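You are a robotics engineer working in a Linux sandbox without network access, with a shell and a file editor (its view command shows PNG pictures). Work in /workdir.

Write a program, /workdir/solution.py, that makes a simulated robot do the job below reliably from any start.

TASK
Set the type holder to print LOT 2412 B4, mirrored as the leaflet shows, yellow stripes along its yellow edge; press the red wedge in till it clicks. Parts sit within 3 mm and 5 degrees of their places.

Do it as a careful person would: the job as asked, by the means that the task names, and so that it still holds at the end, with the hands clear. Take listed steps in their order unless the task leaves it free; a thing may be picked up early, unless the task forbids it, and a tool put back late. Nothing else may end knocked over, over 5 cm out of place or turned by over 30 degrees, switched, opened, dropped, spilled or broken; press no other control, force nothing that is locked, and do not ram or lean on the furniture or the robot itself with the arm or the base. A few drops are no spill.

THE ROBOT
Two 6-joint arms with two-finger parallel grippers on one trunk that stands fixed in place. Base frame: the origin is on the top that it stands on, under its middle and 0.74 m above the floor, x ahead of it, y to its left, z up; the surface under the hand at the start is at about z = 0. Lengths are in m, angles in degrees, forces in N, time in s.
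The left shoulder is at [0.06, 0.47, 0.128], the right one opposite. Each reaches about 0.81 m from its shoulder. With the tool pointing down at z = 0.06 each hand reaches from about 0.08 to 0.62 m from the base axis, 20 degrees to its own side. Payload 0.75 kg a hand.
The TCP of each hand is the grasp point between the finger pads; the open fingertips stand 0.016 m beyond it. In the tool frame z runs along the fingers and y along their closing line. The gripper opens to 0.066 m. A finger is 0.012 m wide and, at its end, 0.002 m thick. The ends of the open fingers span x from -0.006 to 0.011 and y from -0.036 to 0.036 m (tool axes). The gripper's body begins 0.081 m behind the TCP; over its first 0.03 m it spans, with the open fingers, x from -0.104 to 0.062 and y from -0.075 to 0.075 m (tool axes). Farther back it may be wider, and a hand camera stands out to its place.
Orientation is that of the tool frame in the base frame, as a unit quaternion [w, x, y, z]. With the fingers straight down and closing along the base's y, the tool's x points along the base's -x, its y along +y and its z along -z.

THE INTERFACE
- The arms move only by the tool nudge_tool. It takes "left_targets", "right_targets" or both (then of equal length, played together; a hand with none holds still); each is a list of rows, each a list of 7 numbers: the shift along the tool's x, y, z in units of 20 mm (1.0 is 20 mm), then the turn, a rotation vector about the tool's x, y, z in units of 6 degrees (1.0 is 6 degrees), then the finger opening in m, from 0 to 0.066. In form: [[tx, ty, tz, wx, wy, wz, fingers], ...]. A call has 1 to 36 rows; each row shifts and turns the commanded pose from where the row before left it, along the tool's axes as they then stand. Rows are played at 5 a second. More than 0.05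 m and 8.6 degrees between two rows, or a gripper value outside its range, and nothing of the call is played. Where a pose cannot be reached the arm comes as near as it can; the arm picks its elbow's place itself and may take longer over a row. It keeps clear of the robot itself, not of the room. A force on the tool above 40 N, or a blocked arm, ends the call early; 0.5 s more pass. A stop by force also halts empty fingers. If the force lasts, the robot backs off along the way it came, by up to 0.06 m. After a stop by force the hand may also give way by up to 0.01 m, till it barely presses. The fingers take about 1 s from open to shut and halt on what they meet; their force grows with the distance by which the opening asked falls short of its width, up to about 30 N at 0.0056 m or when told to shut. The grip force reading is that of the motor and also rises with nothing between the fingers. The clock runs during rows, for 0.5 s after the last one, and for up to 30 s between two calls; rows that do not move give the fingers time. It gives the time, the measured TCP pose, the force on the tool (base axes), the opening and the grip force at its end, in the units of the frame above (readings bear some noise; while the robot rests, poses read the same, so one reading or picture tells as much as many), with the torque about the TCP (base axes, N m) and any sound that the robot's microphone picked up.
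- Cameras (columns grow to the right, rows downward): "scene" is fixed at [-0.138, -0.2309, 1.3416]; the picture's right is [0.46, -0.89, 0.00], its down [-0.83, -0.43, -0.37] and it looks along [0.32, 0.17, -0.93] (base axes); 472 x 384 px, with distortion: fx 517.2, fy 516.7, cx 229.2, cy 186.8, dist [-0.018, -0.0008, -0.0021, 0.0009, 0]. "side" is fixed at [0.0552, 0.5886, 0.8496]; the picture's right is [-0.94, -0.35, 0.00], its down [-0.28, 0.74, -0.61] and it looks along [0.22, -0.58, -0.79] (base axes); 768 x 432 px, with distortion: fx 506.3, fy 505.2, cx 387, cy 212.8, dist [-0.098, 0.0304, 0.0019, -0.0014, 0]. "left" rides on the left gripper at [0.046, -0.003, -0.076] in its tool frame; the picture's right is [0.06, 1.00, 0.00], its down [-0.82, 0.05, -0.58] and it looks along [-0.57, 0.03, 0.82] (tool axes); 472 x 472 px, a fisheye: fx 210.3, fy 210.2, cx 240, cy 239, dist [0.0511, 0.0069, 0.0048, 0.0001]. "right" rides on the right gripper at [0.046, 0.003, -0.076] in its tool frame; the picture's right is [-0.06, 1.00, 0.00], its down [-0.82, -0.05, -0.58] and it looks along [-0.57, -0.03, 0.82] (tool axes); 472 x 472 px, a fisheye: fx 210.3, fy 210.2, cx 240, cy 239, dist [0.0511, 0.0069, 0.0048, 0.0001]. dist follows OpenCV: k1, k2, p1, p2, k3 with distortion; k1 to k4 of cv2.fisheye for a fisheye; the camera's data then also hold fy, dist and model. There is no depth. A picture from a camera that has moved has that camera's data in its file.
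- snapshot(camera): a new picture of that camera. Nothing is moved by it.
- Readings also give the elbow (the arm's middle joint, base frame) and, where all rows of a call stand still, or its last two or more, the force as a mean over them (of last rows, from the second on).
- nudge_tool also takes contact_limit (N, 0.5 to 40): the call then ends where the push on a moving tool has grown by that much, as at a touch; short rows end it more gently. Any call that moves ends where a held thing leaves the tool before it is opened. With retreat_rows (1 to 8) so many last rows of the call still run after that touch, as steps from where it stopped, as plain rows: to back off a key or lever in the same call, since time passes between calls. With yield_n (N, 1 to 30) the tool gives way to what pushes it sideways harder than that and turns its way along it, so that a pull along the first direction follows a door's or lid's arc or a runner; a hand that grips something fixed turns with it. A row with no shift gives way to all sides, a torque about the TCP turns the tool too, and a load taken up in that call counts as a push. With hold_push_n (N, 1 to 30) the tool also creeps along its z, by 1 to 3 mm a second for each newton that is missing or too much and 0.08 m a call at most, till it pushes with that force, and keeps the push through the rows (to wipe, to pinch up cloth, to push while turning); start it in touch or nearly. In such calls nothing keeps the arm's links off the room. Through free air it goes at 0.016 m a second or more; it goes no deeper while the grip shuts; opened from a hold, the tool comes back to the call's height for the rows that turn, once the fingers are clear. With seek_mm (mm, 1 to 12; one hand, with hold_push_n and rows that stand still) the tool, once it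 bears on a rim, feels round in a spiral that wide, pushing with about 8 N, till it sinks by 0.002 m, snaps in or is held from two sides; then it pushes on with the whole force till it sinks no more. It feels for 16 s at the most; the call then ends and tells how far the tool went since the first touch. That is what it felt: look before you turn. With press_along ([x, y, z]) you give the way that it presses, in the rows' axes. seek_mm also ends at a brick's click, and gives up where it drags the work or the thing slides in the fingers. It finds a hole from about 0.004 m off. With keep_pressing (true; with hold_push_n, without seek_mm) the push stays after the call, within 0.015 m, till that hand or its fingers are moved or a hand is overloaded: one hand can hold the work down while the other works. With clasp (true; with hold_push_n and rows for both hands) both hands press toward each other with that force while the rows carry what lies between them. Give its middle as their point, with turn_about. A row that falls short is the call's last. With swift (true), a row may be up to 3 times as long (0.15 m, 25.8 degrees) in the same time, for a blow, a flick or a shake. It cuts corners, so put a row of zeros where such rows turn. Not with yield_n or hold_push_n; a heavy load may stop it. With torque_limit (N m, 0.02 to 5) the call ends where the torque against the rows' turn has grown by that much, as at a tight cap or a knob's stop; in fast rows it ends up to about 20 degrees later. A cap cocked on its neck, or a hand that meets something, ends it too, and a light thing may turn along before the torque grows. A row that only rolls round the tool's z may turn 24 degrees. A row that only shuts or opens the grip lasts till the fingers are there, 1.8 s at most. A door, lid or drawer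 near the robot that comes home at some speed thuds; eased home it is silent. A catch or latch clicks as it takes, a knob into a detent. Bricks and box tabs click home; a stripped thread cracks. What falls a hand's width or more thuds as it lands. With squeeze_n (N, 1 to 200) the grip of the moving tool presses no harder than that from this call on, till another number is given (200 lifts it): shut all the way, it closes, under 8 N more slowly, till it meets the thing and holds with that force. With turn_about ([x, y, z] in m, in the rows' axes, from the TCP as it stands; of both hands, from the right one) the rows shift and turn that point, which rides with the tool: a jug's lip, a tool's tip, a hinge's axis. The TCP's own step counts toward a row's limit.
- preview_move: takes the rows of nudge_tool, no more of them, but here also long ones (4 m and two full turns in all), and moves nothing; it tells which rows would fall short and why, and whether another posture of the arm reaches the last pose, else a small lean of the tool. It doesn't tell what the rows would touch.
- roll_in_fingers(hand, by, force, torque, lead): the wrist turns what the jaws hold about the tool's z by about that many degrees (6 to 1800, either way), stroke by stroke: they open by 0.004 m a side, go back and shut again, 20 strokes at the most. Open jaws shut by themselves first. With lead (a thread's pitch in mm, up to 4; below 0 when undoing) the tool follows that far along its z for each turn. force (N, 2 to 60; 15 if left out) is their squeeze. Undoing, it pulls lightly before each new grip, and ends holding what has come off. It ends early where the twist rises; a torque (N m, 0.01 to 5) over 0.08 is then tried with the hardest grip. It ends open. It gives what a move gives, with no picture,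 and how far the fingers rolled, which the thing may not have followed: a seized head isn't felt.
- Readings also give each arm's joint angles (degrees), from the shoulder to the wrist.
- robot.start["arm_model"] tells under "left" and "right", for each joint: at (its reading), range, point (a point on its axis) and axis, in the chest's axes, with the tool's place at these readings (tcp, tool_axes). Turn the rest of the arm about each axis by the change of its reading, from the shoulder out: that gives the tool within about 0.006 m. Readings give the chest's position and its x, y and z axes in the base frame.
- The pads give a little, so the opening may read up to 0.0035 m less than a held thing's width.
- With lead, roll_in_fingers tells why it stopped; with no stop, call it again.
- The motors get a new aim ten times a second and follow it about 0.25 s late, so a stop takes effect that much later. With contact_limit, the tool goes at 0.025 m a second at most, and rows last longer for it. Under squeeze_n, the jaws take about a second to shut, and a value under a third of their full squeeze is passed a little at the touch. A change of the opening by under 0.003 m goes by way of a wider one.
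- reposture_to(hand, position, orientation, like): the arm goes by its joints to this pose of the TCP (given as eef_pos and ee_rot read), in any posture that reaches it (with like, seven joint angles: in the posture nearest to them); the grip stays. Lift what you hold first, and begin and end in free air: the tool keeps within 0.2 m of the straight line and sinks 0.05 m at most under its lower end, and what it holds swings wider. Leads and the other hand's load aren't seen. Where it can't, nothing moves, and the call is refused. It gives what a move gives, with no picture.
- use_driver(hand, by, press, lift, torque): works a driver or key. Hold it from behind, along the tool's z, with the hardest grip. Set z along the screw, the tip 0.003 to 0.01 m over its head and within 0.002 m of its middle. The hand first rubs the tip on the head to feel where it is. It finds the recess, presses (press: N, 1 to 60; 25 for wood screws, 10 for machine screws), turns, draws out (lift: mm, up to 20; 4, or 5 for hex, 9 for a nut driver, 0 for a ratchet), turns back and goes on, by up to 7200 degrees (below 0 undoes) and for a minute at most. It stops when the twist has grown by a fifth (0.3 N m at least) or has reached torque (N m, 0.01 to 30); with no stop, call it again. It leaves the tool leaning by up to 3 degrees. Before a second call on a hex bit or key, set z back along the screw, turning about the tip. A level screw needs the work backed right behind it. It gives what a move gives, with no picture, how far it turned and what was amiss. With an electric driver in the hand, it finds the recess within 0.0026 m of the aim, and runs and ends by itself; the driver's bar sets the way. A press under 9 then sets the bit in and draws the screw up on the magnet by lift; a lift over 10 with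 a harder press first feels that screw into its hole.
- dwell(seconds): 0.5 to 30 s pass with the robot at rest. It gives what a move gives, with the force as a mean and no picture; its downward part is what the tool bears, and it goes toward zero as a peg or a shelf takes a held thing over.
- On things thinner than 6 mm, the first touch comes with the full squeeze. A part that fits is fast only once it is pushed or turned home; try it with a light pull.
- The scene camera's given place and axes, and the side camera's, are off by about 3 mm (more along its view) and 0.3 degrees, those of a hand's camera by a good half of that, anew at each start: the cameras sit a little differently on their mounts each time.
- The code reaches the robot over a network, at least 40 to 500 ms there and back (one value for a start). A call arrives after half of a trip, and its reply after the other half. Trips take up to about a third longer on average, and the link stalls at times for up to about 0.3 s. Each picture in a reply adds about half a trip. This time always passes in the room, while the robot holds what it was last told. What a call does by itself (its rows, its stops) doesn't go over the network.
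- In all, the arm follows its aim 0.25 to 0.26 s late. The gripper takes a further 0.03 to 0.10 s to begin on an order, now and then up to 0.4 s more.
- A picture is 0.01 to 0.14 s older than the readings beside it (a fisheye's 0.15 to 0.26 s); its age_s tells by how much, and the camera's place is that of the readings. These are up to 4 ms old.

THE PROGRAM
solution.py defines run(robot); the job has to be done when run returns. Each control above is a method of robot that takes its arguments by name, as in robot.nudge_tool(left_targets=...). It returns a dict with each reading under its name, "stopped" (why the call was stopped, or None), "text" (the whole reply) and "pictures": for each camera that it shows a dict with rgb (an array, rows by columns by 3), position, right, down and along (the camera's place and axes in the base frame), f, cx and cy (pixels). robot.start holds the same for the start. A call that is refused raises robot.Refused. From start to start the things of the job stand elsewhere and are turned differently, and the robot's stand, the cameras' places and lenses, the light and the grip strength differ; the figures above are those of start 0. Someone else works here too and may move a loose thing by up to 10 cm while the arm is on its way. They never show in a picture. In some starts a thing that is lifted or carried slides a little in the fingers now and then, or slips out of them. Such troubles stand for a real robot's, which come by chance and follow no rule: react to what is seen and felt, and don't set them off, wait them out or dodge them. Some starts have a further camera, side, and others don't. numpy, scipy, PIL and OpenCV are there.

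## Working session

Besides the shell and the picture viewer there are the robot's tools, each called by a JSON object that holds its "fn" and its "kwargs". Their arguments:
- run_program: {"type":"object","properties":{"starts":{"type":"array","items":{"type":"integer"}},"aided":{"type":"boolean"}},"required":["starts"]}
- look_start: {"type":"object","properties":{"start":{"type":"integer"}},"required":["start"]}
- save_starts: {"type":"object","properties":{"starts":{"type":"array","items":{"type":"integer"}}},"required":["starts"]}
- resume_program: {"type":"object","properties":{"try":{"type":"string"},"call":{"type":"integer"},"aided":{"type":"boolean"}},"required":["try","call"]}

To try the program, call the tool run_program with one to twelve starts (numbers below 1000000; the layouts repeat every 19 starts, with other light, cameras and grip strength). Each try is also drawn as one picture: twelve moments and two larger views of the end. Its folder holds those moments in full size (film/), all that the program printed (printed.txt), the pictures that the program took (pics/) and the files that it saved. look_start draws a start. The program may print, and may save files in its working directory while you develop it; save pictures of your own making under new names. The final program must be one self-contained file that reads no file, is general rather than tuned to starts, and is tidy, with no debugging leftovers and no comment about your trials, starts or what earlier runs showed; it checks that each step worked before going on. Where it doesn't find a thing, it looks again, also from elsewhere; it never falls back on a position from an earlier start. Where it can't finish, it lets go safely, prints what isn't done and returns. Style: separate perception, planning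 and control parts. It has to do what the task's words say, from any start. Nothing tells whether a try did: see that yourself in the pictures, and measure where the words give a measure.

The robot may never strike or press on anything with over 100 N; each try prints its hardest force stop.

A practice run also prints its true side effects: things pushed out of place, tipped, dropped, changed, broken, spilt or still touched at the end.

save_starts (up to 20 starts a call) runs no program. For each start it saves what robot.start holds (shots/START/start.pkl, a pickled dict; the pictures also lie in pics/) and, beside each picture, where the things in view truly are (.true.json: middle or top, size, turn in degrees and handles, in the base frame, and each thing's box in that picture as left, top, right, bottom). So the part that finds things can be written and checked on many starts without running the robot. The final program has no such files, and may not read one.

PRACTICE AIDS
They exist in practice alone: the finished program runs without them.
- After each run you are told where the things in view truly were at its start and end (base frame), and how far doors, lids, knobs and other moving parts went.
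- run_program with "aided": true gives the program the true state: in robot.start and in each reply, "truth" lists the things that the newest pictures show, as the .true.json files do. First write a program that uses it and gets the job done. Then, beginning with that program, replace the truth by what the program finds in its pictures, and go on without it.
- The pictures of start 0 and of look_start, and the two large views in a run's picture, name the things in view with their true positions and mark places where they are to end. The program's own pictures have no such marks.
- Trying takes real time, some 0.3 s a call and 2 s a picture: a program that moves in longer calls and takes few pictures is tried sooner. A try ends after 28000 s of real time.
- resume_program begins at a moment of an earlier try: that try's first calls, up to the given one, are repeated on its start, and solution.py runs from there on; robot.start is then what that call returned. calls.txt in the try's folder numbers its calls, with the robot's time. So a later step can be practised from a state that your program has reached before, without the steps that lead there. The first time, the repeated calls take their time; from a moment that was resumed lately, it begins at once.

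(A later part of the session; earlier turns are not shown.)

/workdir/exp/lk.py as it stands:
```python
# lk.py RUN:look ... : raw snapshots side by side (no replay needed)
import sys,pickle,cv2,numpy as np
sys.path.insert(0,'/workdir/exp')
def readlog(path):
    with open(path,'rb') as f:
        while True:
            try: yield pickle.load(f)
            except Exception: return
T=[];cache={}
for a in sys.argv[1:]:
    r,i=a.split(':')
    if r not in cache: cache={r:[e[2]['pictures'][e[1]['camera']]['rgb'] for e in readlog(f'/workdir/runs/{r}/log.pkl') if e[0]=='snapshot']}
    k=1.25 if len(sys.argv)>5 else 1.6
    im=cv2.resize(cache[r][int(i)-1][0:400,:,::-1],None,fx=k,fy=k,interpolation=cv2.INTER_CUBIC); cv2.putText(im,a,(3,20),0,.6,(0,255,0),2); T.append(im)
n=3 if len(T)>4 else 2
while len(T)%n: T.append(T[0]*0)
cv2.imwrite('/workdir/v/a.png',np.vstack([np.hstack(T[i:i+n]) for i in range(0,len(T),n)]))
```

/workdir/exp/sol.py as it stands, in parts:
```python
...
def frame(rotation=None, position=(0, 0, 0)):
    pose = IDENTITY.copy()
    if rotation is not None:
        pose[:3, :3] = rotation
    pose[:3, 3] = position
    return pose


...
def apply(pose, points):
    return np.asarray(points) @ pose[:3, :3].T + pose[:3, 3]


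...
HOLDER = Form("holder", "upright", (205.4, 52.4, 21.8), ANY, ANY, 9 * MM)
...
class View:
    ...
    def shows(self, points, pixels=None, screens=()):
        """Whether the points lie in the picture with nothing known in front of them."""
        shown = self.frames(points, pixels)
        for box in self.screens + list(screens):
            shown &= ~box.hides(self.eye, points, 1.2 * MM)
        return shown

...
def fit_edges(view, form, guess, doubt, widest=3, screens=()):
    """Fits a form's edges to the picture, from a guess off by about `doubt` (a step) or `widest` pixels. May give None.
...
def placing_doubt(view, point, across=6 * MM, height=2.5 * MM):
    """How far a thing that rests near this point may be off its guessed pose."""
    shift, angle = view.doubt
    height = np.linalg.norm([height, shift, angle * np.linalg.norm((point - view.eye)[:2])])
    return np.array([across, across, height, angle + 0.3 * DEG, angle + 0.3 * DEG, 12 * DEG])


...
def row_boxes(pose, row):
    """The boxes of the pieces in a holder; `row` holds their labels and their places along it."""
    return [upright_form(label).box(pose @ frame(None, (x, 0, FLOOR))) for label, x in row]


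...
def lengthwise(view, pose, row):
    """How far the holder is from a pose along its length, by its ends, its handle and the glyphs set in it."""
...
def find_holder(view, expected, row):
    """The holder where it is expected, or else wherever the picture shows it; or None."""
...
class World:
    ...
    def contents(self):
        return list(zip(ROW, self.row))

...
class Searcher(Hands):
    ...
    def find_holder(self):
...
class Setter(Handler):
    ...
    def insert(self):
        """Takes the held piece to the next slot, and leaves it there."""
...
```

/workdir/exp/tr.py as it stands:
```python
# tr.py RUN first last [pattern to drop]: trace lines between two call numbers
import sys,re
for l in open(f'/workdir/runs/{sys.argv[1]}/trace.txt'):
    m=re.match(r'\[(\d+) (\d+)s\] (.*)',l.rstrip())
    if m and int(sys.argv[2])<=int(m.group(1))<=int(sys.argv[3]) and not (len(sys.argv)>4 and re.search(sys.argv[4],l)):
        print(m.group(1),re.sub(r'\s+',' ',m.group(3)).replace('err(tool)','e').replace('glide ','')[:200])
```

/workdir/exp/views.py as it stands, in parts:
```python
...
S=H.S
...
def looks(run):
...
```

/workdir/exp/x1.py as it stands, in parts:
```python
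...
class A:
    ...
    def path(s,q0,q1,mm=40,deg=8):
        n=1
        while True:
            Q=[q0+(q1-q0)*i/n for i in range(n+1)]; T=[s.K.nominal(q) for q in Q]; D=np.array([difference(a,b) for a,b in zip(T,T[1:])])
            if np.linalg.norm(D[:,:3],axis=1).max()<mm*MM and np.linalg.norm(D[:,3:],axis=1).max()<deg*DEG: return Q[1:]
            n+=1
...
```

```bash
cd /workdir && cat src/c_looks.py | head -190 && ls runs/026_start1015 && tail -c 1500 runs/026_start1015/printed.txt
```

```text
# ---------------------------------------------------------------- perception: what the things look like

DARK, YELLOW, RED, LIGHT, ANY, UNSEEN = range(6)
TINTS = np.array([[-0.3, -0.5, -0.2], [0.5, 0.5, -1.0], [1.0, -1.0, 0.0]], np.float32)

GLYPHS = "LOTB1243578"
LETTERING = ("""
.+#+.......... .....+##++.... .++++++++++++. +####+++++.... .....+##+..... ....++##++.... ..............
+###+......... ...########... +############+ ###########+.. ...+#####..... ...########... .......####+..
+###+......... ..##########.. +############+ ############+. ..#######..... ..##########.. ......#####+..
+###+......... .+####++####+. .++++####+++.. ####....+###+. .+#######..... .+####++####+. .....+#####+..
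+###+......... .###+....+###. .....+###..... ####.....####. .###+####..... .####....####. .....######+..
+###+......... +###......###+ .....####..... ####.....###+. .+...####..... .++++....####. ....#######+..
####+......... +###......+### .....+###..... ####....+###+. .....####..... ........+###+. ...+###.###+..
####+......... ###+......+### .....+###..... ###########+.. .....####..... ........####+. ...###..###+..
####+......... ###+.......### .....+###..... ###########+.. .....####..... .......####+.. ..+##+..###+..
####+......... ###+.......### .....+###..... ############+. .....####..... ......#####... .+###...###+..
####+......... ###+......+### .....+###..... ####.....+###. .....####..... ....+#####.... .###....###+..
####+......... +##+......+##+ .....+###..... ####......###+ .....####..... ...+####+..... +###...+###+..
####+......... +###......###+ .....+###..... ####......#### .....####..... ..+####+...... +############+
#####......... .###+....+###. .....+###..... ####......###+ .....####..... ..####+....... +############+
+#####+++++#+. .+####++####+. .....+###..... ####+++++####+ ....+####..... .+####+++++++. .++++++#####+.
+############# ..#########+.. .....+###..... ############+. .###########+. .############. ........###...
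+############# ...+######+... .....+###..... ###########+.. .############. .############. ........###...
.++++++++++++. .....+#++..... ......+++..... ++++++++++.... .+##########+. .+########+++. ........+#+...
""", """
.....++++..... ..+++++++++... .+##########+. ....++##++....
...########... .+##########.. .############. ..+########+..
..##########.. .+#########+.. .############. ..##########..
.+####++####+. .+###+........ ....+++++###+. .+###+..+###+.
.+###...+###+. .####......... ........+###.. .+###....###+.
.........###+. .####......... ........###+.. .+###....###+.
........####.. .########+.... .......####... ..###+..+###..
......+####+.. .##########... ......+###+... ..+########+..
.....######... .###########.. ......####.... ...########...
.....######+.. .+###+.+####+. .....+###+.... ..##########..
......++####.. .........####. .....####..... .+###...+####.
.........####. .........####. ....+###+..... .###+....+###.
..++.....####. .........####. ....+###...... .###+....+###.
.####....####. .###+...+####. ....####...... .####....####.
.#####++####+. .#####++####+. ....####...... .#####++#####.
..##########.. .+#########+.. ...+####...... ..##########..
...########+.. ..+#######+... ...+###+...... ...########...
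....++##++.... ....+++++..... ....+++....... .....++++.....
""")
FACES = np.concatenate([
    np.array([[[".+#".index(c) / 2 for c in word[::-1]] for word in line.split()] for line in block.strip().split("\n")])
    for block in LETTERING], axis=1).transpose(0, 2, 1)
FACE_CELL = 1.5 * MM
FACE_YAWS = np.arange(36) * 10 * DEG


def turned_faces():
    """For each yaw, on a square of cells: each glyph's lightness, then the stripe's yellowness; and the face's cells."""
    stripe = np.pad(np.ones((4, 14, 1)), ((22, 0), (0, 0), (0, 0)))
    layers = np.dstack([np.pad(FACES, ((2, 6), (0, 0), (0, 0))) + 0.8 * stripe, stripe])
    layers = np.dstack([cv2.GaussianBlur(layers, (0, 0), 1.3), np.ones((26, 14))]).astype(np.float32)
    x, y = np.meshgrid(*[np.arange(-10, 11) * FACE_CELL / MM] * 2)
    patterns, covers = [], []
    for cos, sin in zip(np.cos(FACE_YAWS), np.sin(FACE_YAWS)):
        cells = cv2.remap(layers, np.float32(6.5 + cos * x + sin * y), np.float32(12.7 + sin * x - cos * y), cv2.INTER_NEAREST)
        cells = cells.reshape(x.size, -1).T
        cells, cover = cells[:-1], cells[-1]
        cells = (cells - cells.sum(1, keepdims=True) / cover.sum()) * cover
        patterns.append(unit(cells))
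        covers.append(cover)
    return np.array(patterns), np.array(covers)


FACE_PATTERNS, FACE_COVERS = turned_faces()


class Form:
    """A box in one way of resting, with sample points on its edges. Its frame lies in the middle of its foot."""

    def __init__(self, kind, rest, size, outline, crease=UNSEEN, pitch=5 * MM, grazed=0.04):
        self.kind, self.rest, self.size, self.pitch, self.grazed = kind, rest, np.array(size) * MM, pitch, grazed
        self.middle, self.directed, self.rows = Z * self.size[2] / 2, False, []
        halves = np.diag(self.size / 2)
        self.add_face(2 * self.middle, halves[0], halves[1], Z, outline, crease)
        for axis, sign in itertools.product((0, 1), (-1, 1)):
            out = sign * halves[axis]
            self.add_face(self.middle + out, halves[1 - axis], halves[2], unit(out), outline, UNSEEN)

    def add_face(self, middle, first, second, normal, outline, crease, marking=False):
        for out, along in (first, second), (-first, second), (second, first), (-second, first):
            length = 2 * np.linalg.norm(along)
            count = max(2, round(length / self.pitch))
            for share in ((np.arange(count) + 0.5) / count * 2 - 1) * max(0.3, 1 - 2 * MM / length):
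                beyond = normal if marking else unit(out)
                self.rows.append((middle + out + share * along, unit(along), unit(out), normal, beyond, outline, crease, marking))
        self.tabulate()

    def tabulate(self):
        columns = map(np.array, zip(*self.rows))
        self.points, self.along, self.out, self.normal, self.beyond, self.outline, self.crease, self.marking = columns

    def handled(self, height, sections):
        """Adds a dark round handle along y, from the radius at each of some places."""
        for (y, radius), angle, side in itertools.product(sections, np.arange(-8, 9) * 20 * DEG, (-10 * DEG, 10 * DEG)):
            out, own, other = (turn(Y * (angle + more)) @ Z for more in (0, side, -side))
            self.rows.append(((Y * y + Z * height + out * radius) * MM, Y, out, own, other, DARK, UNSEEN, False))
        self.tabulate()
        return self

    def marked(self, y, size, tint):
        """Adds a rectangle on the top. A marking off the middle tells the form's two ends apart."""
        self.add_face(2 * self.middle + Y * y * MM, X * size[0] / 2 * MM, Y * size[1] / 2 * MM, Z, tint, tint, True)
        self.directed |= y != 0
        return self

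    def only_along(self, axis):
        """The form with none but the edges that run along an axis."""
        form = copy.copy(self)
        form.rows = [row for row in self.rows if abs(row[1] @ axis) > 0.5]
        form.tabulate()
        return form

    @property
    def on_any_ground(self):
        """The same edges, but with an outline that may stand out in any way."""
        form = copy.copy(self)
        form.outline = np.where(self.marking, self.outline, ANY)
        return form

    def edges_from(self, eye):
        """The samples that show from this point, and the tint by which each stands out. A grazed face mirrors the ground."""
        sight = unit(eye - self.points)
        own, other = (sight * self.normal).sum(1), (sight * self.beyond).sum(1)
        tint = np.where(other < 0.04, self.outline, self.crease)
        index = np.nonzero((own > self.grazed) & (tint != UNSEEN))[0]
        return index, tint[index]

    def box(self, pose):
        return Box(pose @ frame(None, self.middle), self.size / 2)


def resting_sizes(size):
    """A piece standing, on its side and on its end. In the last two its top faces along the form's x."""
    across, along, up = size
    return [("upright", size), ("side", (up, along, across)), ("end", (up, across, along))]


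TYPE_SIZE = (15.6, 27.6, 20.4)
FORMS = {
    "type": [Form("type", "upright", TYPE_SIZE, DARK)]
    + [Form("type", rest, size, DARK, ANY, grazed=0.45) for rest, size in resting_sizes(TYPE_SIZE)[1:] + [("down", TYPE_SIZE)]],
    "space": [Form("space", rest, size, ANY, ANY) for rest, size in resting_sizes((9.4, 27.2, 17.8))],
    "wedge": [Form("wedge", rest, size, RED) for rest, size in resting_sizes((15.4, 27.4, 24.4))],
}
STRIPE_Y = -11.1
FORMS["type"][0].marked(STRIPE_Y, (14.5, 4.1), YELLOW)
HOLDER = Form("holder", "upright", (205.4, 52.4, 21.8), ANY, ANY, 9 * MM)
HOLDER.marked(-21.4, (182, 5.1), YELLOW).marked(0, (182.6, 29.6), DARK)
HOLDER.handled(10.4, [(33, 3.6), (40, 3.6), (56, 7.5), (65, 7.7), (74, 7.9), (83, 8.15), (92, 8.4)])
HOLDER_SIDES, HOLDER_ENDS = HOLDER.only_along(X), HOLDER.only_along(Y)
FLOOR, RIM = 14 * MM, 22 * MM


def upright_form(label):
    return FORMS.get(label, FORMS["type"])[0]


LEAFLET_FACE = frame(turn(X * 60 * DEG))
LEAFLET_PRINT = np.float32([[".-+#".index(c) for c in line] for line in """
.---------+--..--.-------...
.----..-----..---.----.-....
........--...------.......-.
.....-.....-.........--.....
..-..+...----++...------....
.-++++--.----++-..----+++-..
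..+++++#--------..-----+++..
....------...--...-...-----.
-...------.......--.....---.
.....+..........-.........-.
.---+#-....------....-++.--.
.--+++++-..--++++--..++++++-
.----++++..-++++++-..++++++-
.....-----...---------------
-.......+-....+.....-.--....
........----..+.......--....
....--..--##+#++--....--....
....+++++-++#####+-++++++++.
....-++++-..---+++.+#++++++.
----------------------------
""".split()])
calls.txt
ck113.pkl
ck148.pkl
ck177.pkl
ck203.pkl
ck228.pkl
ck258.pkl
ck283.pkl
ck307.pkl
ck336.pkl
ck362.pkl
ck370.pkl
ck398.pkl
ck424.pkl
ck450.pkl
ck46.pkl
ck83.pkl
film
film.png
log.pkl
pics
printed.txt
sol.py
solution.py
trace.txt
[75] Trying again: the piece does not go into the holder
[105] Trying again: the holder is not to be found
[483] Done: the row is set and the wedge has clicked.
[483] end real 1371s cpu 232s pics 132
```

```bash
cd /workdir && cat > exp/t40.py <<'EOF'
# holder-fit diagnostics on logged looks
import sys; sys.path.insert(0,'/workdir/exp')
from views import *
for run in sys.argv[1:]:
    for L in looks(run):
        v,after=L['view'],L['after']; w=after.world
        if w.holder is None: continue
        b=L['job'].world if L['job'] else None
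        pose=w.holder.latest
        pts=S.apply(pose,S.HOLDER.points); shown=np.mean(v.shows(pts)&(np.linalg.norm(pts-v.eye,axis=1)<0.4))
        if shown<0.15: continue
        row=(b or w).contents()
        burnt=(L['pic']['rgb'].min(2)>248).mean()
        off=2.5e-3
        doubt=S.placing_doubt(v,pose[:3,3],off,0.3e-3); doubt[5]=off/0.1
        first=np.clip((off+v.doubt[0])*v.focal[0]/np.linalg.norm(v.eye-pose[:3,3]-2*S.HOLDER.middle),3,12)
        sides=S.fit_edges(v,S.HOLDER_SIDES,pose,doubt,first,S.row_boxes(pose,row))
        s=None;lw=None
        if sides:
            lw=S.lengthwise(v,sides.pose,row); g=sides.pose@S.frame(None,S.X*lw)
            s=S.fit_edges(v,S.HOLDER,g,doubt,min(first,4),S.row_boxes(g,row))
        ok=S.find_holder(v,pose,row) is not None
        print(L['n'],'OK ' if ok else 'NO ',f'shown {shown:.2f} burnt {burnt:.2f} row {len(row)} d {np.linalg.norm(pose[:3,3]-v.eye):.2f}',sides and f'sides {sides.support:.2f} lw {lw*1e3:.0f}',s and f'sup {s.support:.2f} weak {s.weakest:.2f} mark {s.marked}')
EOF
python3 exp/t40.py 026_start1015 2>&1 | head -140
```

```text
7 NO  shown 0.33 burnt 0.00 row 0 d 0.40 None None
10 OK  shown 0.83 burnt 0.00 row 0 d 0.26 sides 0.33 lw -3 sup 0.35 weak 0.28 mark False
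11 OK  shown 1.00 burnt 0.00 row 0 d 0.23 sides 0.16 lw 4 sup 0.23 weak 0.01 mark False
12 OK  shown 0.80 burnt 0.00 row 0 d 0.20 sides 0.17 lw 5 sup 0.22 weak 0.01 mark False
13 OK  shown 0.62 burnt 0.00 row 0 d 0.19 sides 0.11 lw 5 sup 0.16 weak 0.01 mark False
14 OK  shown 0.41 burnt 0.00 row 0 d 0.40 sides 0.26 lw 5 sup 0.29 weak 0.23 mark False
15 OK  shown 0.98 burnt 0.24 row 0 d 0.22 sides 0.47 lw 1 sup 0.57 weak 0.50 mark True
16 NO  shown 0.95 burnt 0.30 row 0 d 0.20 sides 0.45 lw 4 sup 0.48 weak 0.40 mark False
17 OK  shown 1.00 burnt 0.18 row 0 d 0.19 sides 0.21 lw -4 sup 0.20 weak 0.13 mark False
19 NO  shown 0.84 burnt 0.32 row 0 d 0.36 sides 0.36 lw -3 sup 0.41 weak 0.37 mark False
21 NO  shown 1.00 burnt 0.29 row 0 d 0.27 sides 0.38 lw -1 sup 0.42 weak 0.32 mark False
22 OK  shown 1.00 burnt 0.17 row 0 d 0.27 sides 0.51 lw 0 sup 0.52 weak 0.41 mark True
25 NO  shown 0.74 burnt 0.31 row 0 d 0.16 sides 0.34 lw 0 sup 0.41 weak 0.30 mark False
26 OK  shown 1.00 burnt 0.21 row 0 d 0.27 sides 0.44 lw 0 sup 0.45 weak 0.33 mark True
27 NO  shown 0.73 burnt 0.23 row 0 d 0.16 sides 0.43 lw 0 sup 0.48 weak 0.37 mark False
28 NO  shown 1.00 burnt 0.21 row 0 d 0.27 sides 0.38 lw -1 sup 0.42 weak 0.32 mark False
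29 NO  shown 1.00 burnt 0.23 row 0 d 0.26 sides 0.39 lw 0 sup 0.42 weak 0.38 mark False
30 OK  shown 0.95 burnt 0.28 row 0 d 0.27 sides 0.40 lw -1 sup 0.41 weak 0.28 mark True
31 NO  shown 0.72 burnt 0.08 row 0 d 0.16 sides 0.57 lw 0 sup 0.62 weak 0.56 mark False
32 OK  shown 1.00 burnt 0.26 row 0 d 0.27 sides 0.48 lw 0 sup 0.50 weak 0.38 mark True
33 NO  shown 0.72 burnt 0.22 row 0 d 0.16 sides 0.44 lw 0 sup 0.48 weak 0.38 mark False
34 NO  shown 0.86 burnt 0.27 row 0 d 0.18 sides 0.32 lw 0 sup 0.36 weak 0.29 mark False
35 NO  shown 0.86 burnt 0.28 row 0 d 0.18 sides 0.32 lw 0 sup 0.36 weak 0.30 mark False
36 OK  shown 1.00 burnt 0.00 row 0 d 0.26 sides 0.57 lw 0 sup 0.60 weak 0.45 mark True
37 OK  shown 1.00 burnt 0.00 row 0 d 0.26 sides 0.57 lw 0 sup 0.59 weak 0.44 mark True
38 OK  shown 0.88 burnt 0.00 row 0 d 0.19 sides 0.70 lw 0 sup 0.70 weak 0.64 mark True
39 NO  shown 0.50 burnt 0.08 row 0 d 0.20 sides 0.37 lw -2 sup 0.39 weak 0.24 mark False
40 NO  shown 0.44 burnt 0.06 row 0 d 0.18 sides 0.34 lw -2 sup 0.38 weak 0.28 mark False
41 NO  shown 0.94 burnt 0.22 row 0 d 0.27 sides 0.45 lw -1 sup 0.49 weak 0.39 mark False
42 NO  shown 1.00 burnt 0.36 row 0 d 0.27 sides 0.24 lw -1 sup 0.28 weak 0.16 mark False
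43 NO  shown 0.97 burnt 0.27 row 0 d 0.26 sides 0.50 lw -2 sup 0.52 weak 0.39 mark False
44 OK  shown 0.57 burnt 0.21 row 0 d 0.17 sides 0.56 lw 1 sup 0.52 weak 0.52 mark True
45 OK  shown 0.56 burnt 0.14 row 0 d 0.17 sides 0.58 lw 1 sup 0.53 weak 0.55 mark True
46 OK  shown 0.57 burnt 0.04 row 0 d 0.17 sides 0.58 lw 2 sup 0.53 weak 0.56 mark True
47 NO  shown 0.92 burnt 0.24 row 0 d 0.20 sides 0.50 lw 1 sup 0.51 weak 0.40 mark False
48 OK  shown 0.38 burnt 0.18 row 0 d 0.14 sides 0.59 lw 2 sup 0.58 weak 0.54 mark True
49 OK  shown 0.30 burnt 0.21 row 0 d 0.11 sides 0.52 lw 4 sup 0.61 weak 0.58 mark True
50 NO  shown 0.50 burnt 0.26 row 0 d 0.21 sides 0.28 lw 1 sup 0.27 weak 0.25 mark False
51 NO  shown 0.97 burnt 0.23 row 0 d 0.26 sides 0.36 lw 1 sup 0.40 weak 0.32 mark False
52 OK  shown 1.00 burnt 0.23 row 0 d 0.27 sides 0.40 lw 1 sup 0.42 weak 0.28 mark True
53 OK  shown 0.50 burnt 0.19 row 0 d 0.20 sides 0.53 lw 1 sup 0.50 weak 0.29 mark True
54 OK  shown 0.50 burnt 0.15 row 0 d 0.18 sides 0.57 lw 1 sup 0.53 weak 0.26 mark True
55 OK  shown 0.49 burnt 0.17 row 0 d 0.17 sides 0.55 lw 0 sup 0.54 weak 0.48 mark True
56 OK  shown 0.66 burnt 0.18 row 1 d 0.21 sides 0.55 lw -1 sup 0.53 weak 0.40 mark True
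59 OK  shown 0.45 burnt 0.00 row 1 d 0.17 sides 0.69 lw -1 sup 0.67 weak 0.47 mark True
60 OK  shown 0.39 burnt 0.00 row 1 d 0.16 sides 0.69 lw -1 sup 0.68 weak 0.65 mark True
61 OK  shown 0.29 burnt 0.00 row 1 d 0.14 sides 0.69 lw 0 sup 0.70 weak 0.67 mark True
62 OK  shown 0.62 burnt 0.00 row 2 d 0.18 sides 0.69 lw 1 sup 0.67 weak 0.53 mark True
65 OK  shown 0.81 burnt 0.16 row 2 d 0.19 sides 0.56 lw 0 sup 0.55 weak 0.46 mark True
66 OK  shown 0.58 burnt 0.14 row 2 d 0.16 sides 0.54 lw 0 sup 0.54 weak 0.51 mark True
67 OK  shown 0.44 burnt 0.16 row 2 d 0.16 sides 0.51 lw 0 sup 0.50 weak 0.43 mark True
68 OK  shown 0.99 burnt 0.19 row 3 d 0.19 sides 0.57 lw 0 sup 0.54 weak 0.49 mark True
69 OK  shown 0.70 burnt 0.30 row 3 d 0.28 sides 0.61 lw 2 sup 0.58 weak 0.53 mark True
70 OK  shown 0.69 burnt 0.37 row 3 d 0.27 sides 0.55 lw 2 sup 0.53 weak 0.51 mark True
71 OK  shown 0.75 burnt 0.17 row 3 d 0.18 sides 0.58 lw 0 sup 0.55 weak 0.31 mark True
72 OK  shown 0.54 burnt 0.21 row 3 d 0.15 sides 0.57 lw 0 sup 0.52 weak 0.19 mark True
73 OK  shown 0.44 burnt 0.14 row 3 d 0.14 sides 0.62 lw 0 sup 0.58 weak 0.26 mark True
74 NO  shown 0.73 burnt 0.21 row 4 d 0.18 sides 0.53 lw 0 sup 0.51 weak 0.15 mark True
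75 OK  shown 0.23 burnt 0.21 row 4 d 0.20 sides 0.51 lw 0 sup 0.52 weak 0.45 mark True
77 OK  shown 0.88 burnt 0.21 row 4 d 0.17 sides 0.54 lw 0 sup 0.53 weak 0.39 mark True
78 OK  shown 0.70 burnt 0.19 row 4 d 0.15 sides 0.59 lw 0 sup 0.54 weak 0.23 mark True
79 OK  shown 0.54 burnt 0.16 row 4 d 0.14 sides 0.61 lw 0 sup 0.56 weak 0.18 mark True
80 OK  shown 0.84 burnt 0.21 row 5 d 0.18 sides 0.57 lw 0 sup 0.54 weak 0.31 mark True
81 NO  shown 0.20 burnt 0.07 row 5 d 0.21 sides 0.38 lw 1 sup 0.38 weak 0.33 mark False
82 NO  shown 0.19 burnt 0.12 row 5 d 0.20 sides 0.27 lw 2 sup 0.36 weak 0.25 mark False
83 OK  shown 0.89 burnt 0.14 row 5 d 0.17 sides 0.61 lw 0 sup 0.60 weak 0.50 mark True
84 OK  shown 0.87 burnt 0.20 row 5 d 0.14 sides 0.59 lw 0 sup 0.57 weak 0.41 mark True
85 OK  shown 0.78 burnt 0.13 row 5 d 0.13 sides 0.64 lw 0 sup 0.60 weak 0.32 mark True
86 OK  shown 0.99 burnt 0.09 row 6 d 0.17 sides 0.64 lw 0 sup 0.62 weak 0.50 mark True
89 OK  shown 0.85 burnt 0.00 row 6 d 0.17 sides 0.61 lw 0 sup 0.61 weak 0.54 mark True
90 OK  shown 0.84 burnt 0.00 row 6 d 0.17 sides 0.65 lw 0 sup 0.64 weak 0.59 mark True
91 OK  shown 0.62 burnt 0.21 row 6 d 0.13 sides 0.63 lw 0 sup 0.62 weak 0.36 mark True
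92 OK  shown 0.48 burnt 0.24 row 6 d 0.11 sides 0.58 lw 0 sup 0.60 weak 0.59 mark True
93 OK  shown 0.87 burnt 0.11 row 6 d 0.16 sides 0.65 lw 0 sup 0.63 weak 0.53 mark True
94 OK  shown 0.81 burnt 0.11 row 6 d 0.14 sides 0.69 lw 0 sup 0.64 weak 0.49 mark True
95 OK  shown 0.80 burnt 0.17 row 6 d 0.12 sides 0.65 lw 0 sup 0.60 weak 0.42 mark True
96 OK  shown 0.94 burnt 0.16 row 7 d 0.16 sides 0.59 lw 0 sup 0.58 weak 0.45 mark True
97 NO  shown 0.93 burnt 0.32 row 7 d 0.32 sides 0.44 lw -1 sup 0.47 weak 0.44 mark False
98 OK  shown 0.66 burnt 0.26 row 7 d 0.31 sides 0.63 lw 0 sup 0.62 weak 0.57 mark True
99 OK  shown 0.66 burnt 0.20 row 7 d 0.17 sides 0.56 lw 0 sup 0.56 weak 0.43 mark True
100 OK  shown 0.51 burnt 0.22 row 7 d 0.15 sides 0.60 lw 0 sup 0.58 weak 0.40 mark True
101 OK  shown 0.52 burnt 0.26 row 7 d 0.14 sides 0.55 lw 0 sup 0.53 weak 0.37 mark True
102 OK  shown 0.80 burnt 0.26 row 8 d 0.18 sides 0.52 lw 0 sup 0.52 weak 0.41 mark True
103 OK  shown 0.85 burnt 0.30 row 8 d 0.25 sides 0.48 lw 1 sup 0.49 weak 0.36 mark True
104 OK  shown 0.92 burnt 0.29 row 8 d 0.29 sides 0.60 lw 0 sup 0.58 weak 0.55 mark True
105 OK  shown 0.35 burnt 0.20 row 8 d 0.14 sides 0.56 lw 1 sup 0.56 weak 0.52 mark True
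106 OK  shown 0.47 burnt 0.27 row 8 d 0.24 sides 0.65 lw 1 sup 0.65 weak 0.61 mark True
107 OK  shown 0.39 burnt 0.29 row 8 d 0.22 sides 0.66 lw 1 sup 0.66 weak 0.50 mark True
108 OK  shown 0.41 burnt 0.25 row 8 d 0.23 sides 0.65 lw 1 sup 0.63 weak 0.50 mark True
109 OK  shown 0.79 burnt 0.19 row 8 d 0.16 sides 0.61 lw 0 sup 0.60 weak 0.49 mark True
110 OK  shown 0.75 burnt 0.16 row 8 d 0.13 sides 0.70 lw 0 sup 0.66 weak 0.49 mark True
111 OK  shown 0.74 burnt 0.16 row 8 d 0.12 sides 0.69 lw 0 sup 0.63 weak 0.43 mark True
112 OK  shown 0.88 burnt 0.18 row 9 d 0.16 sides 0.59 lw 0 sup 0.59 weak 0.49 mark True
115 OK  shown 0.74 burnt 0.00 row 9 d 0.15 sides 0.81 lw 0 sup 0.78 weak 0.69 mark True
116 OK  shown 0.73 burnt 0.00 row 9 d 0.13 sides 0.81 lw 0 sup 0.76 weak 0.66 mark True
117 OK  shown 0.71 burnt 0.00 row 9 d 0.11 sides 0.76 lw 0 sup 0.72 weak 0.66 mark True
118 OK  shown 0.85 burnt 0.00 row 10 d 0.15 sides 0.78 lw 0 sup 0.76 weak 0.66 mark True
119 OK  shown 0.23 burnt 0.06 row 10 d 0.14 sides 0.65 lw 0 sup 0.66 weak 0.62 mark True
121 OK  shown 0.72 burnt 0.20 row 10 d 0.16 sides 0.65 lw 0 sup 0.68 weak 0.52 mark True
122 OK  shown 0.69 burnt 0.18 row 10 d 0.14 sides 0.70 lw 0 sup 0.68 weak 0.56 mark True
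123 OK  shown 0.69 burnt 0.17 row 10 d 0.12 sides 0.70 lw 0 sup 0.69 weak 0.61 mark True
```

```bash
cd /workdir && python3 exp/tr.py 026_start1015 46 115 | cut -c1-190 | head -90
```

```text
46 look#22 view r [210 -160 159] d=1.0/0.28 4,space,3 H[300.4 -84.7 0.0 -89.0]
46 surveyed T(429,51,0) 7(342,151,5) 4(207,-96,0) 8(280,110,5) O(161,312,2) B(133,147,2) 1(528,201,-1) 2(170,-3,1) space(147,60,0) 4(435,-78,0) space(241,-23,-0) wedge(210,-157,2) 5(291,-361
46 == advance 0 [] real 167s cpu 53s
46 pick L [468.9 -456.1 2.0 -159.5] right lean 0 swing 0 open 42 cost 0.7 -> slot
49  approach z=52.5 e [-0.5 -1.2 -1.5 0.3 -0.2 0.0] F [1.5 -0.9 1.8] w 42.0
50 look#23 as_pla r [468 -455 52] d=2.2/0.45 L
51  pick z=43.5 e [-0.3 0.0 0.4 -0.3 0.3 0.0] F [0.6 -0.5 1.3] w 42.0
52  pick z=35.5 e [0.1 -1.1 1.2 0.1 -0.2 -0.1] F [-0.6 1.1 1.7] w 42.0
53  pick z=29.5 e [0.4 0.4 -1.0 0.1 -0.1 -0.1] F [0.1 -0.5 1.4] w 42.0
54 look#24 as_pla r [469 -455 31] d=2.0/0.42 L
55  fingers 0 -> 26.7
55 forget L [468.2 -454.7 3.1 -159.4]
56  rise z=85.0 e [0.5 -0.2 0.1 -0.1 0.5 0.1] F [-0.9 -0.1 -2.9] w 26.7
58 forget wedge [210.3 -157.3 1.5 46.9]
58 look#25 look_a r [305 -165 85] d=0.7/0.33 3 H-missed load seat[-0.3 0.1 26.6] p0
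60 forget 4 [206.2 -96.0 0.4 -4.0]
60 look#26 view r [289 -142 189] d=0.8/0.26 space H[300.4 -84.6 -0.0 -88.9] load seat[-0.5 -0.1 26.6] p1 inH[46.6 -5.6 166.1 115.9] err[0.1 0.4 2.7] tilt 29/28
62 look#27 look_a r [302 -163 83] d=0.6/0.30 3,wedge H-missed load seat[-0.6 0.0 26.6] p1
65 look#28 view r [261 -109 192] d=0.6/0.27 8,3 H-missed load seat[-0.6 0.0 26.5] p1
67 forget space [240.9 -22.0 0.1 111.9]
67 look#29 view r [339 -108 185] d=0.7/0.26 T,3,wedge,4 H-missed load seat[-0.8 0.0 26.5] p2
69 look#30 view r [257 -204 156] d=0.8/0.24 4,5,3,4,space H[300.3 -84.1 -0.0 -89.1] load seat[-0.8 0.2 27.1] p2 inH[109.3 -38.1 131.6 2.0] err[1.5 1.0 2.4] tilt 28/29
71 look#31 look_a r [301 -161 79] d=0.6/0.24 5,3,wedge,4 H-missed load seat[-0.9 0.3 27.1] p2
73 look#32 view r [228 -122 181] d=0.7/0.22 4,4,space H[300.2 -84.6 -0.0 -89.1] load seat[-1.3 0.1 26.8] p2 inH[25.2 -66.4 157.9 -146.6] err[-0.2 0.0 1.6] tilt 28/28
75 forget 4 [206.6 -96.6 1.9 -2.8]
75 look#33 look_a r [301 -162 81] d=0.6/0.23 3,wedge H-missed load seat[-1.1 0.2 26.9] p2
75 PRINT Trying again: the piece does not go into the holder
77 look#34 put_do r [380 -159 84] d=0.7/0.23 H-missed load seat[-1.2 0.1 27.1] p2
78  put_down z=42.1 e [0.4 -1.4 -1.0 0.0 -0.2 0.2] F [0.6 0.8 1.8] w 26.7
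79  put_down z=32.1 e [0.5 0.0 0.0 -0.2 -0.1 -0.3] F [1.0 0.3 1.6] w 26.7
80  touch_down z=26.3 e [-0.0 0.9 -2.6 -0.2 -0.2 -0.1] F [-0.8 -1.7 5.8] w 26.7
81  fingers 37 -> 36.8
82  rise z=85.0 e [-0.0 0.0 1.3 0.0 -0.0 -0.2] F [-0.1 -1.3 -2.4] w 36.8
83 look#35 put_do r [379 -159 84] d=0.7/0.23 L H-missed
83 == advance 0 [] real 326s cpu 82s
86 look#36 view l [309 -3 172] d=0.6/0.19 7,8,4,wedge,space,L,4 H[300.3 -85.0 -0.0 -88.9]
87 look#37 check_ l [309 -3 173] d=0.6/0.18 7,8,4,wedge,space,L,4 H[300.2 -84.8 -0.0 -88.9]
89 look#38 view l [281 -85 131] d=0.5/0.18 4,3,wedge,L,4 H[300.3 -84.9 -0.0 -89.0]
89 pick L [380.3 -158.6 -0.2 -0.1] right lean 0 swing 0 open 42 cost 0.0 -> slot
92  approach z=50.3 e [-0.8 1.1 -1.8 0.1 -0.2 -0.0] F [-0.2 0.3 1.3] w 41.9
93 look#39 as_pla r [376 -160 52] d=0.7/0.22 4,wedge,L H-missed
94  pick z=40.8 e [0.7 -0.0 -0.3 0.3 0.0 -0.1] F [1.2 0.6 0.3] w 41.9
95  pick z=32.8 e [0.2 1.4 0.2 -0.1 0.1 0.2] F [1.2 0.6 1.3] w 41.9
96  pick z=26.8 e [-1.5 0.4 0.7 -0.3 -0.3 -0.2] F [-0.9 -0.3 0.7] w 41.9
97 look#40 as_pla r [375 -159 26] d=0.7/0.21 4,wedge,L H-missed
98  fingers 0 -> 26.7
98 forget L [380.0 -158.9 0.5 -0.4]
99  rise z=85.0 e [0.5 -0.8 0.3 0.2 0.0 -0.1] F [-0.5 -0.1 -2.5] w 26.7
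101 look#41 view r [278 -44 189] d=0.6/0.21 T,4,4 H-missed load seat[6.0 0.2 24.6] p0
103 forget wedge [210.5 -157.3 1.0 47.0]
103 look#42 view r [289 -185 174] d=0.7/0.21 3,space H-missed load seat[6.1 0.1 27.2] p1
105 forget 4 [206.9 -96.5 0.8 -4.7]
105 look#43 view r [302 -86 190] d=0.6/0.20 2,space,4 H-missed load seat[5.9 0.1 27.4] p2
105 PRINT Trying again: the holder is not to be found
107 forget space [240.9 -22.2 -0.0 111.7]
107 look#44 put_do r [212 -99 86] d=0.5/0.20 wedge H[300.1 -85.1 -0.0 -89.0] load seat[6.0 0.1 27.4] p2 inH[13.3 -81.0 58.6 88.9] err[-0.8 0.9 1.6] tilt 0/1
108  put_down z=42.2 e [1.1 -0.3 -0.4 -0.0 -0.0 -0.2] F [-0.1 1.0 1.0] w 26.7
109  put_down z=32.2 e [1.3 -2.6 -4.3 0.8 0.2 0.2] F [0.5 0.2 8.5] w 26.7
110  touch_down z=26.4 e [3.6 -4.3 -8.7 1.6 0.9 0.5] F [4.0 2.8 19.0] w 26.7
111  fingers 37 -> 37.7
112  rise z=85.0 e [-2.0 2.5 4.6 -0.7 -0.3 -0.3] F [-0.8 -0.6 -1.8] w 36.8
113 look#45 put_do r [214 -97 81] d=0.5/0.20 wedge,L H[300.1 -85.3 -0.0 -88.9]
113 == advance 0 [] real 437s cpu 101s
114 look#46 check_ r [214 -97 81] d=0.5/0.19 wedge,L H[299.8 -84.5 -0.0 -89.0]
```

```bash
cd /workdir && python3 exp/lk.py 026_start1015:25 026_start1015:28 026_start1015:42 026_start1015:43
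```

```text
(no output)
```

View /workdir/v/a.png

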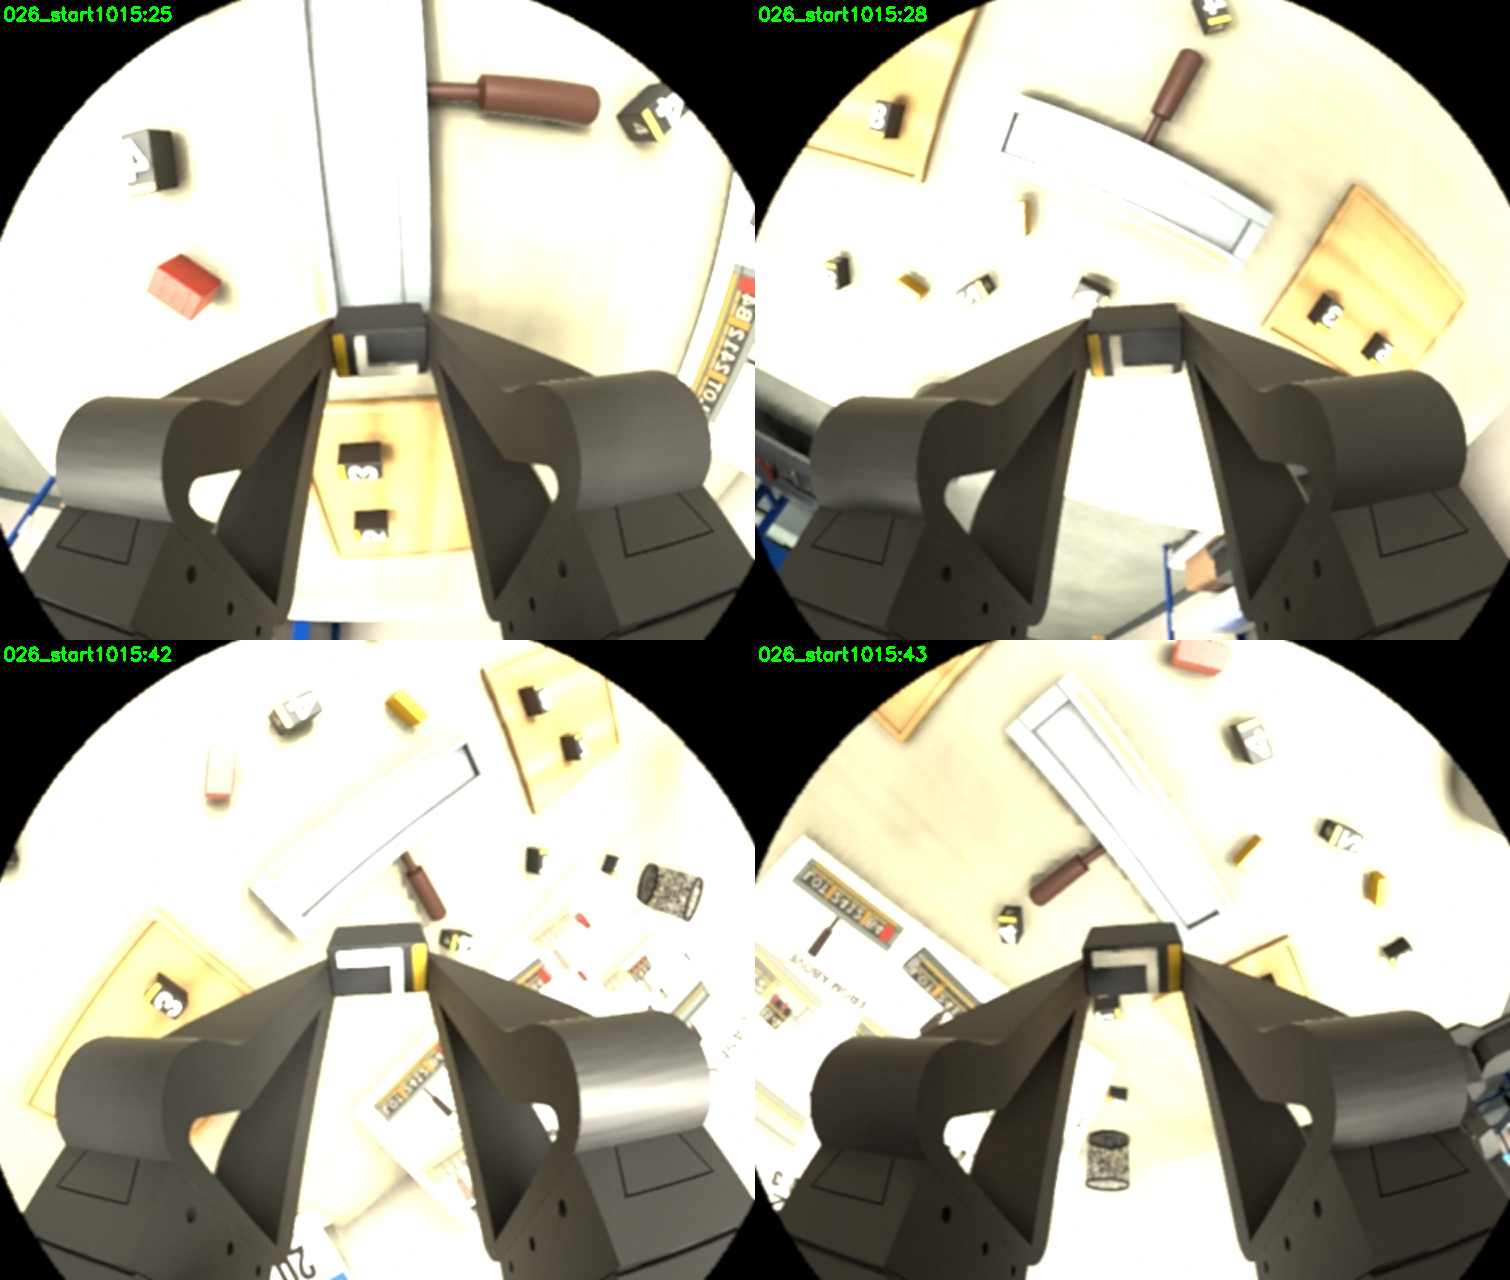

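```bash
cd /workdir && cat src/g_world.py
```

```text
# ---------------------------------------------------------------- perception: the state of the table

ROW = ["L", "O", "T", "space", "2", "4", "1", "2", "space", "B", "4", "wedge"]
WIDTHS = np.array([10 if label == "space" else 16 for label in ROW]) * MM
SLOTS = 91 * MM - np.cumsum(WIDTHS) + WIDTHS / 2

# Room that the arms keep out of: the robot's own stand, the back of the table and its far corners.
POLE = [span((-20, -20, 0), (20, 20, 900))] + column(0, 0, 45, 60)
ARM_FEET = [box for y in (-470, 470) for box in column(60, y, 98, 20) + [span((8, y - 52, 0), (112, y + 52, 170))]]
WALL = span((695, -900, 0), (900, 900, 900))
CORNERS = [span((x, 290 * side, 0), (900, 900 * side, top)) for x, top in ((565, 90), (600, 140)) for side in (-1, 1)]

FAR_SIDE = flat_frame(0.47, 0, 0, -90 * DEG)
GROUND = np.array([(x, y, 0.01) for x in np.arange(0, 0.57, 0.02) for y in np.arange(-0.56, 0.57, 0.02)])


def ground_distance(point):
    return np.linalg.norm((GROUND - point)[:, :2], axis=1)


@dataclass(eq=False)
class Load:
    """A piece in the fingers. `seen` is its pose to the hand's camera, `goal` that of its transfer."""
    thing: Thing
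    seen: np.ndarray
    goal: np.ndarray
    visible: bool = False


class World:
    """What the pictures tell of the table, the holder and the row that stands in it.

    `row` holds the places of the set pieces along the holder, of which those from index `unchecked` on are due for a check.
    `traces` tells where pieces were lost from sight, and `unseen` how urgently each point of the ground is to be searched.
    """

    def __init__(self, start, models):
        self.calibration = Calibration(models)
        scene = start["pictures"]["scene"]
        self.leaflet_score, self.leaflet = find_leaflet([View(scene, camera_frame(scene))], FAR_SIDE, 0.12, (37, 9))
        self.holder, self.pieces, self.trays, self.views = None, [], [], []
        self.row, self.unchecked, self.traces = [], None, {}
        self.unseen = np.ones(len(GROUND))

    def fixtures(self):
        return leaflet_boxes(self.leaflet @ frame(None, -8 * MM * Y)) + POLE + ARM_FEET + [WALL]

    def covered(self, points):
        """Whether the points lie under the leaflet, whose print can pass for pieces."""
        return span((-212, 0, -50), (212, 400, 50)).placed(self.leaflet).holds(points)

    def contents(self):
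        return list(zip(ROW, self.row))

    def holder_boxes(self):
        return [] if self.holder is None else holder_boxes(self.holder.latest) + row_boxes(self.holder.latest, self.contents())

    def entry(self, gap):
        """Where along the channel the next piece would stand, a gap away from the row."""
        return SLOTS[len(self.row)] - gap + min(0, self.row[-1] - SLOTS[len(self.row) - 1] if self.row else 0)

    def add_to_row(self, x):
        """Notes a new piece, which has pushed the others along."""
        self.row.append(x)
        shortfall = np.minimum(np.array(self.row) - SLOTS[:len(self.row)], 0)
        self.row = list(SLOTS[:len(self.row)] + np.maximum.accumulate(shortfall[::-1])[::-1])

    def labelled(self, label):
        return [thing for thing in self.pieces if thing.label == label]

    def missing(self):
        wanted = ROW[len(self.row):]
        return [label for k, label in enumerate(wanted) if wanted[:k + 1].count(label) > len(self.labelled(label))]

    def suspect(self, point):
        """Marks the ground round a point as the first to be searched, the nearer the sooner."""
        distance = ground_distance(point)
        self.unseen = np.where(distance < 0.14, 10 + 100 * (distance < 0.04), np.minimum(self.unseen, 1))

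    def forget(self, thing):
        self.pieces.remove(thing)
        self.traces[thing.label] = thing.latest[:3, 3]

    def loosen_holder(self):
        """Allows for the holder having shifted a little."""
        pose = self.holder.latest
        self.holder = Thing(HOLDER, pose, pose, np.array([3 * MM, 3 * MM, 0.05 * MM, 2 * DEG]), pose)

    def take_in(self, model, joints, width, load, picture):
        """Adds a hand camera's picture to the map and the calibration, and returns it as a view."""
        look = Look(model, joints)
        view = View(picture, look.camera(), self.calibration.doubt(look))
        if load is not None:
            sighting = find_load(view, load.thing.form, load.seen, model.camera_mount(), self.holder_boxes()[:1])
            load.visible = sighting is not None
            load.seen = inverse(view.pose) @ sighting.pose if sighting else load.seen
            view.load = load.thing.form.box(load.seen)
        view.screens = [box for box in self.fixtures() if box.holds(view.eye, 0.4)]
        view.fingers = finger_outline(model.camera_mount(), width)
        pairs = []
        for note in self.note_holder, self.note_pieces:
            pairs += note(look, view)
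            if len(pairs) > len(look.ties):
                self.adjust(look, view, pairs)
        model.mend = view.pose @ inverse(model.camera(joints)[0])
        self.note_ground(view)
        return view

    def adjust(self, look, view, pairs):
        """Corrects the view's pose and the things' places by the sightings paired with them."""
        for thing, sighting in pairs[len(look.ties):]:
            self.calibration.tie(look, thing, sighting)
        self.calibration.solve(2 if view.doubt[1] < 0.5 * DEG else 4)
        view.pose, view.doubt = look.camera(), self.calibration.doubt(look)
        for thing in filter(None, self.pieces + [self.holder]):
            thing.latest = thing.pose
        for thing, sighting in pairs:
            thing.latest = levelled(sighting, view.pose, thing.pose)

    def note_holder(self, look, view):
        holder, shown = self.holder, 0
        if holder is not None and holder.misses == 0:
            points = apply(holder.latest, HOLDER.points)
            shown = np.mean(view.shows(points) & (np.linalg.norm(points - view.eye, axis=1) < 0.4))
            if shown < 0.15:
                return []
        sighting = find_holder(view, holder and holder.latest, self.contents())
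        if sighting is None or holder is None or not self.calibration.agrees(look, holder, sighting):
            if sighting is None or not sighting.marked or sighting.shown < 0.3:
                if shown > 0.45:
                    holder.misses += 1
                return []
            self.holder = holder = Thing.at(sighting, 0, 0.05 * MM)
            holder.misses = 3
        whole = view.shows(apply(sighting.pose, HOLDER.points)).mean() > 0.7
        holder.misses, holder.view = 0 if whole else max(holder.misses - 1, 0), view
        return [(holder, sighting)]

    def note_pieces(self, look, view):
        screens = self.holder_boxes()
        exposed = [thing for thing in self.pieces if plainly_shown(view, thing.box, screens)]
        tracked = [track(view, thing.form, thing.latest, screens) for thing in self.pieces
                   if np.linalg.norm(thing.latest[:3, 3] - view.eye) < SIGHT and view.shows(thing.box.corners()).mean() > 0.6]
        pairs = []
        for sighting in find_pieces(view, screens, list(filter(None, tracked))):
            thing = min(self.pieces, key=lambda thing: apart(thing.latest, sighting.pose), default=None)
            if thing is None or apart(thing.latest, sighting.pose) > 0.016 + view.doubt[0]:
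                thing = None
            elif thing in dict(pairs):
                continue
            elif not self.same(look, thing, sighting):
                telling = thing in exposed or sighting.faced > thing.faced and sighting.form is thing.form
                if not telling and sighting.merit / sighting.distance < 0.8 * thing.clarity:
                    continue
                self.pieces.remove(thing)
                thing = None
            if thing is None:
                thing = Thing.at(sighting, 2 * MM, 2.5 * MM)
                self.pieces.append(thing)
            thing.note(sighting, view)
            pairs.append((thing, sighting))
        for thing in exposed:
            if thing.view is not view and thing in self.pieces:
                thing.misses += 1 + (np.linalg.norm(thing.latest[:3, 3] - view.eye) < 0.19)
                if thing.misses > 1:
                    self.forget(thing)
        return pairs

    def same(self, look, thing, sighting):
        """Whether a sighting shows this thing as it stood. Turns the sighting round to match where its ends look alike."""
        if sighting.form is not thing.form:
            return False
        if not sighting.form.directed and not sighting.faced and sighting.pose[:3, 0] @ thing.latest[:3, 0] < 0:
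            sighting.turn_round()
        return sighting.pose[:3, 0] @ thing.latest[:3, 0] > 0.9 and self.calibration.agrees(look, thing, sighting)

    def note_ground(self, view):
        rays = GROUND - view.eye
        distance = np.linalg.norm(rays, axis=1)
        framed = np.all([view.frames(GROUND + 0.02 * way) for way in (X, -X, Y, -Y)], 0)
        self.unseen[framed & view.shows(GROUND) & (distance < 0.31) & (-rays[:, 2] > 0.78 * distance)] = 0
        self.unseen[self.covered(GROUND) | np.any([box.holds(GROUND, 5 * MM) for box in self.fixtures()], 0)] = 0
        self.views = self.views[-24:] + [view]

    def note_furniture(self):
        """Finds the trays and the leaflet in the pictures so far, from their corrected poses."""
        views = [view for view in self.views if view.doubt[1] < 0.6 * DEG]
        if views:
            self.trays = find_trays(views, self.holder_boxes())
            for view in views:
                view.screens = POLE
            score, pose = find_leaflet(views, self.leaflet, *((0.02, (13, 5)) if self.leaflet_score > 0.3 else (0.12, (37, 9))))
            if score > 0.3:
                self.leaflet_score, self.leaflet = score, pose
                self.pieces = [thing for thing in self.pieces if not self.covered(thing.latest[:3, 3])]

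    def stray(self, view):
        return find_stray(view, self.holder.latest, self.contents()) if self.holder.view is view else None

    def read_row(self, view):
        """Updates the places of the row's pieces. Tells for each whether it stands right, or None if it does not show."""
        holder = self.holder.latest
        boxes, verdicts = row_boxes(holder, self.contents()), []
        for index, (label, x) in enumerate(self.contents()):
            screens = boxes[:index] + boxes[index + 1:]
            verdict, shift = check_slot(view, label, holder @ frame(None, (x, 0, FLOOR)), screens)
            self.row[index] = x + shift
            verdicts.append(verdict)
        return verdicts
```

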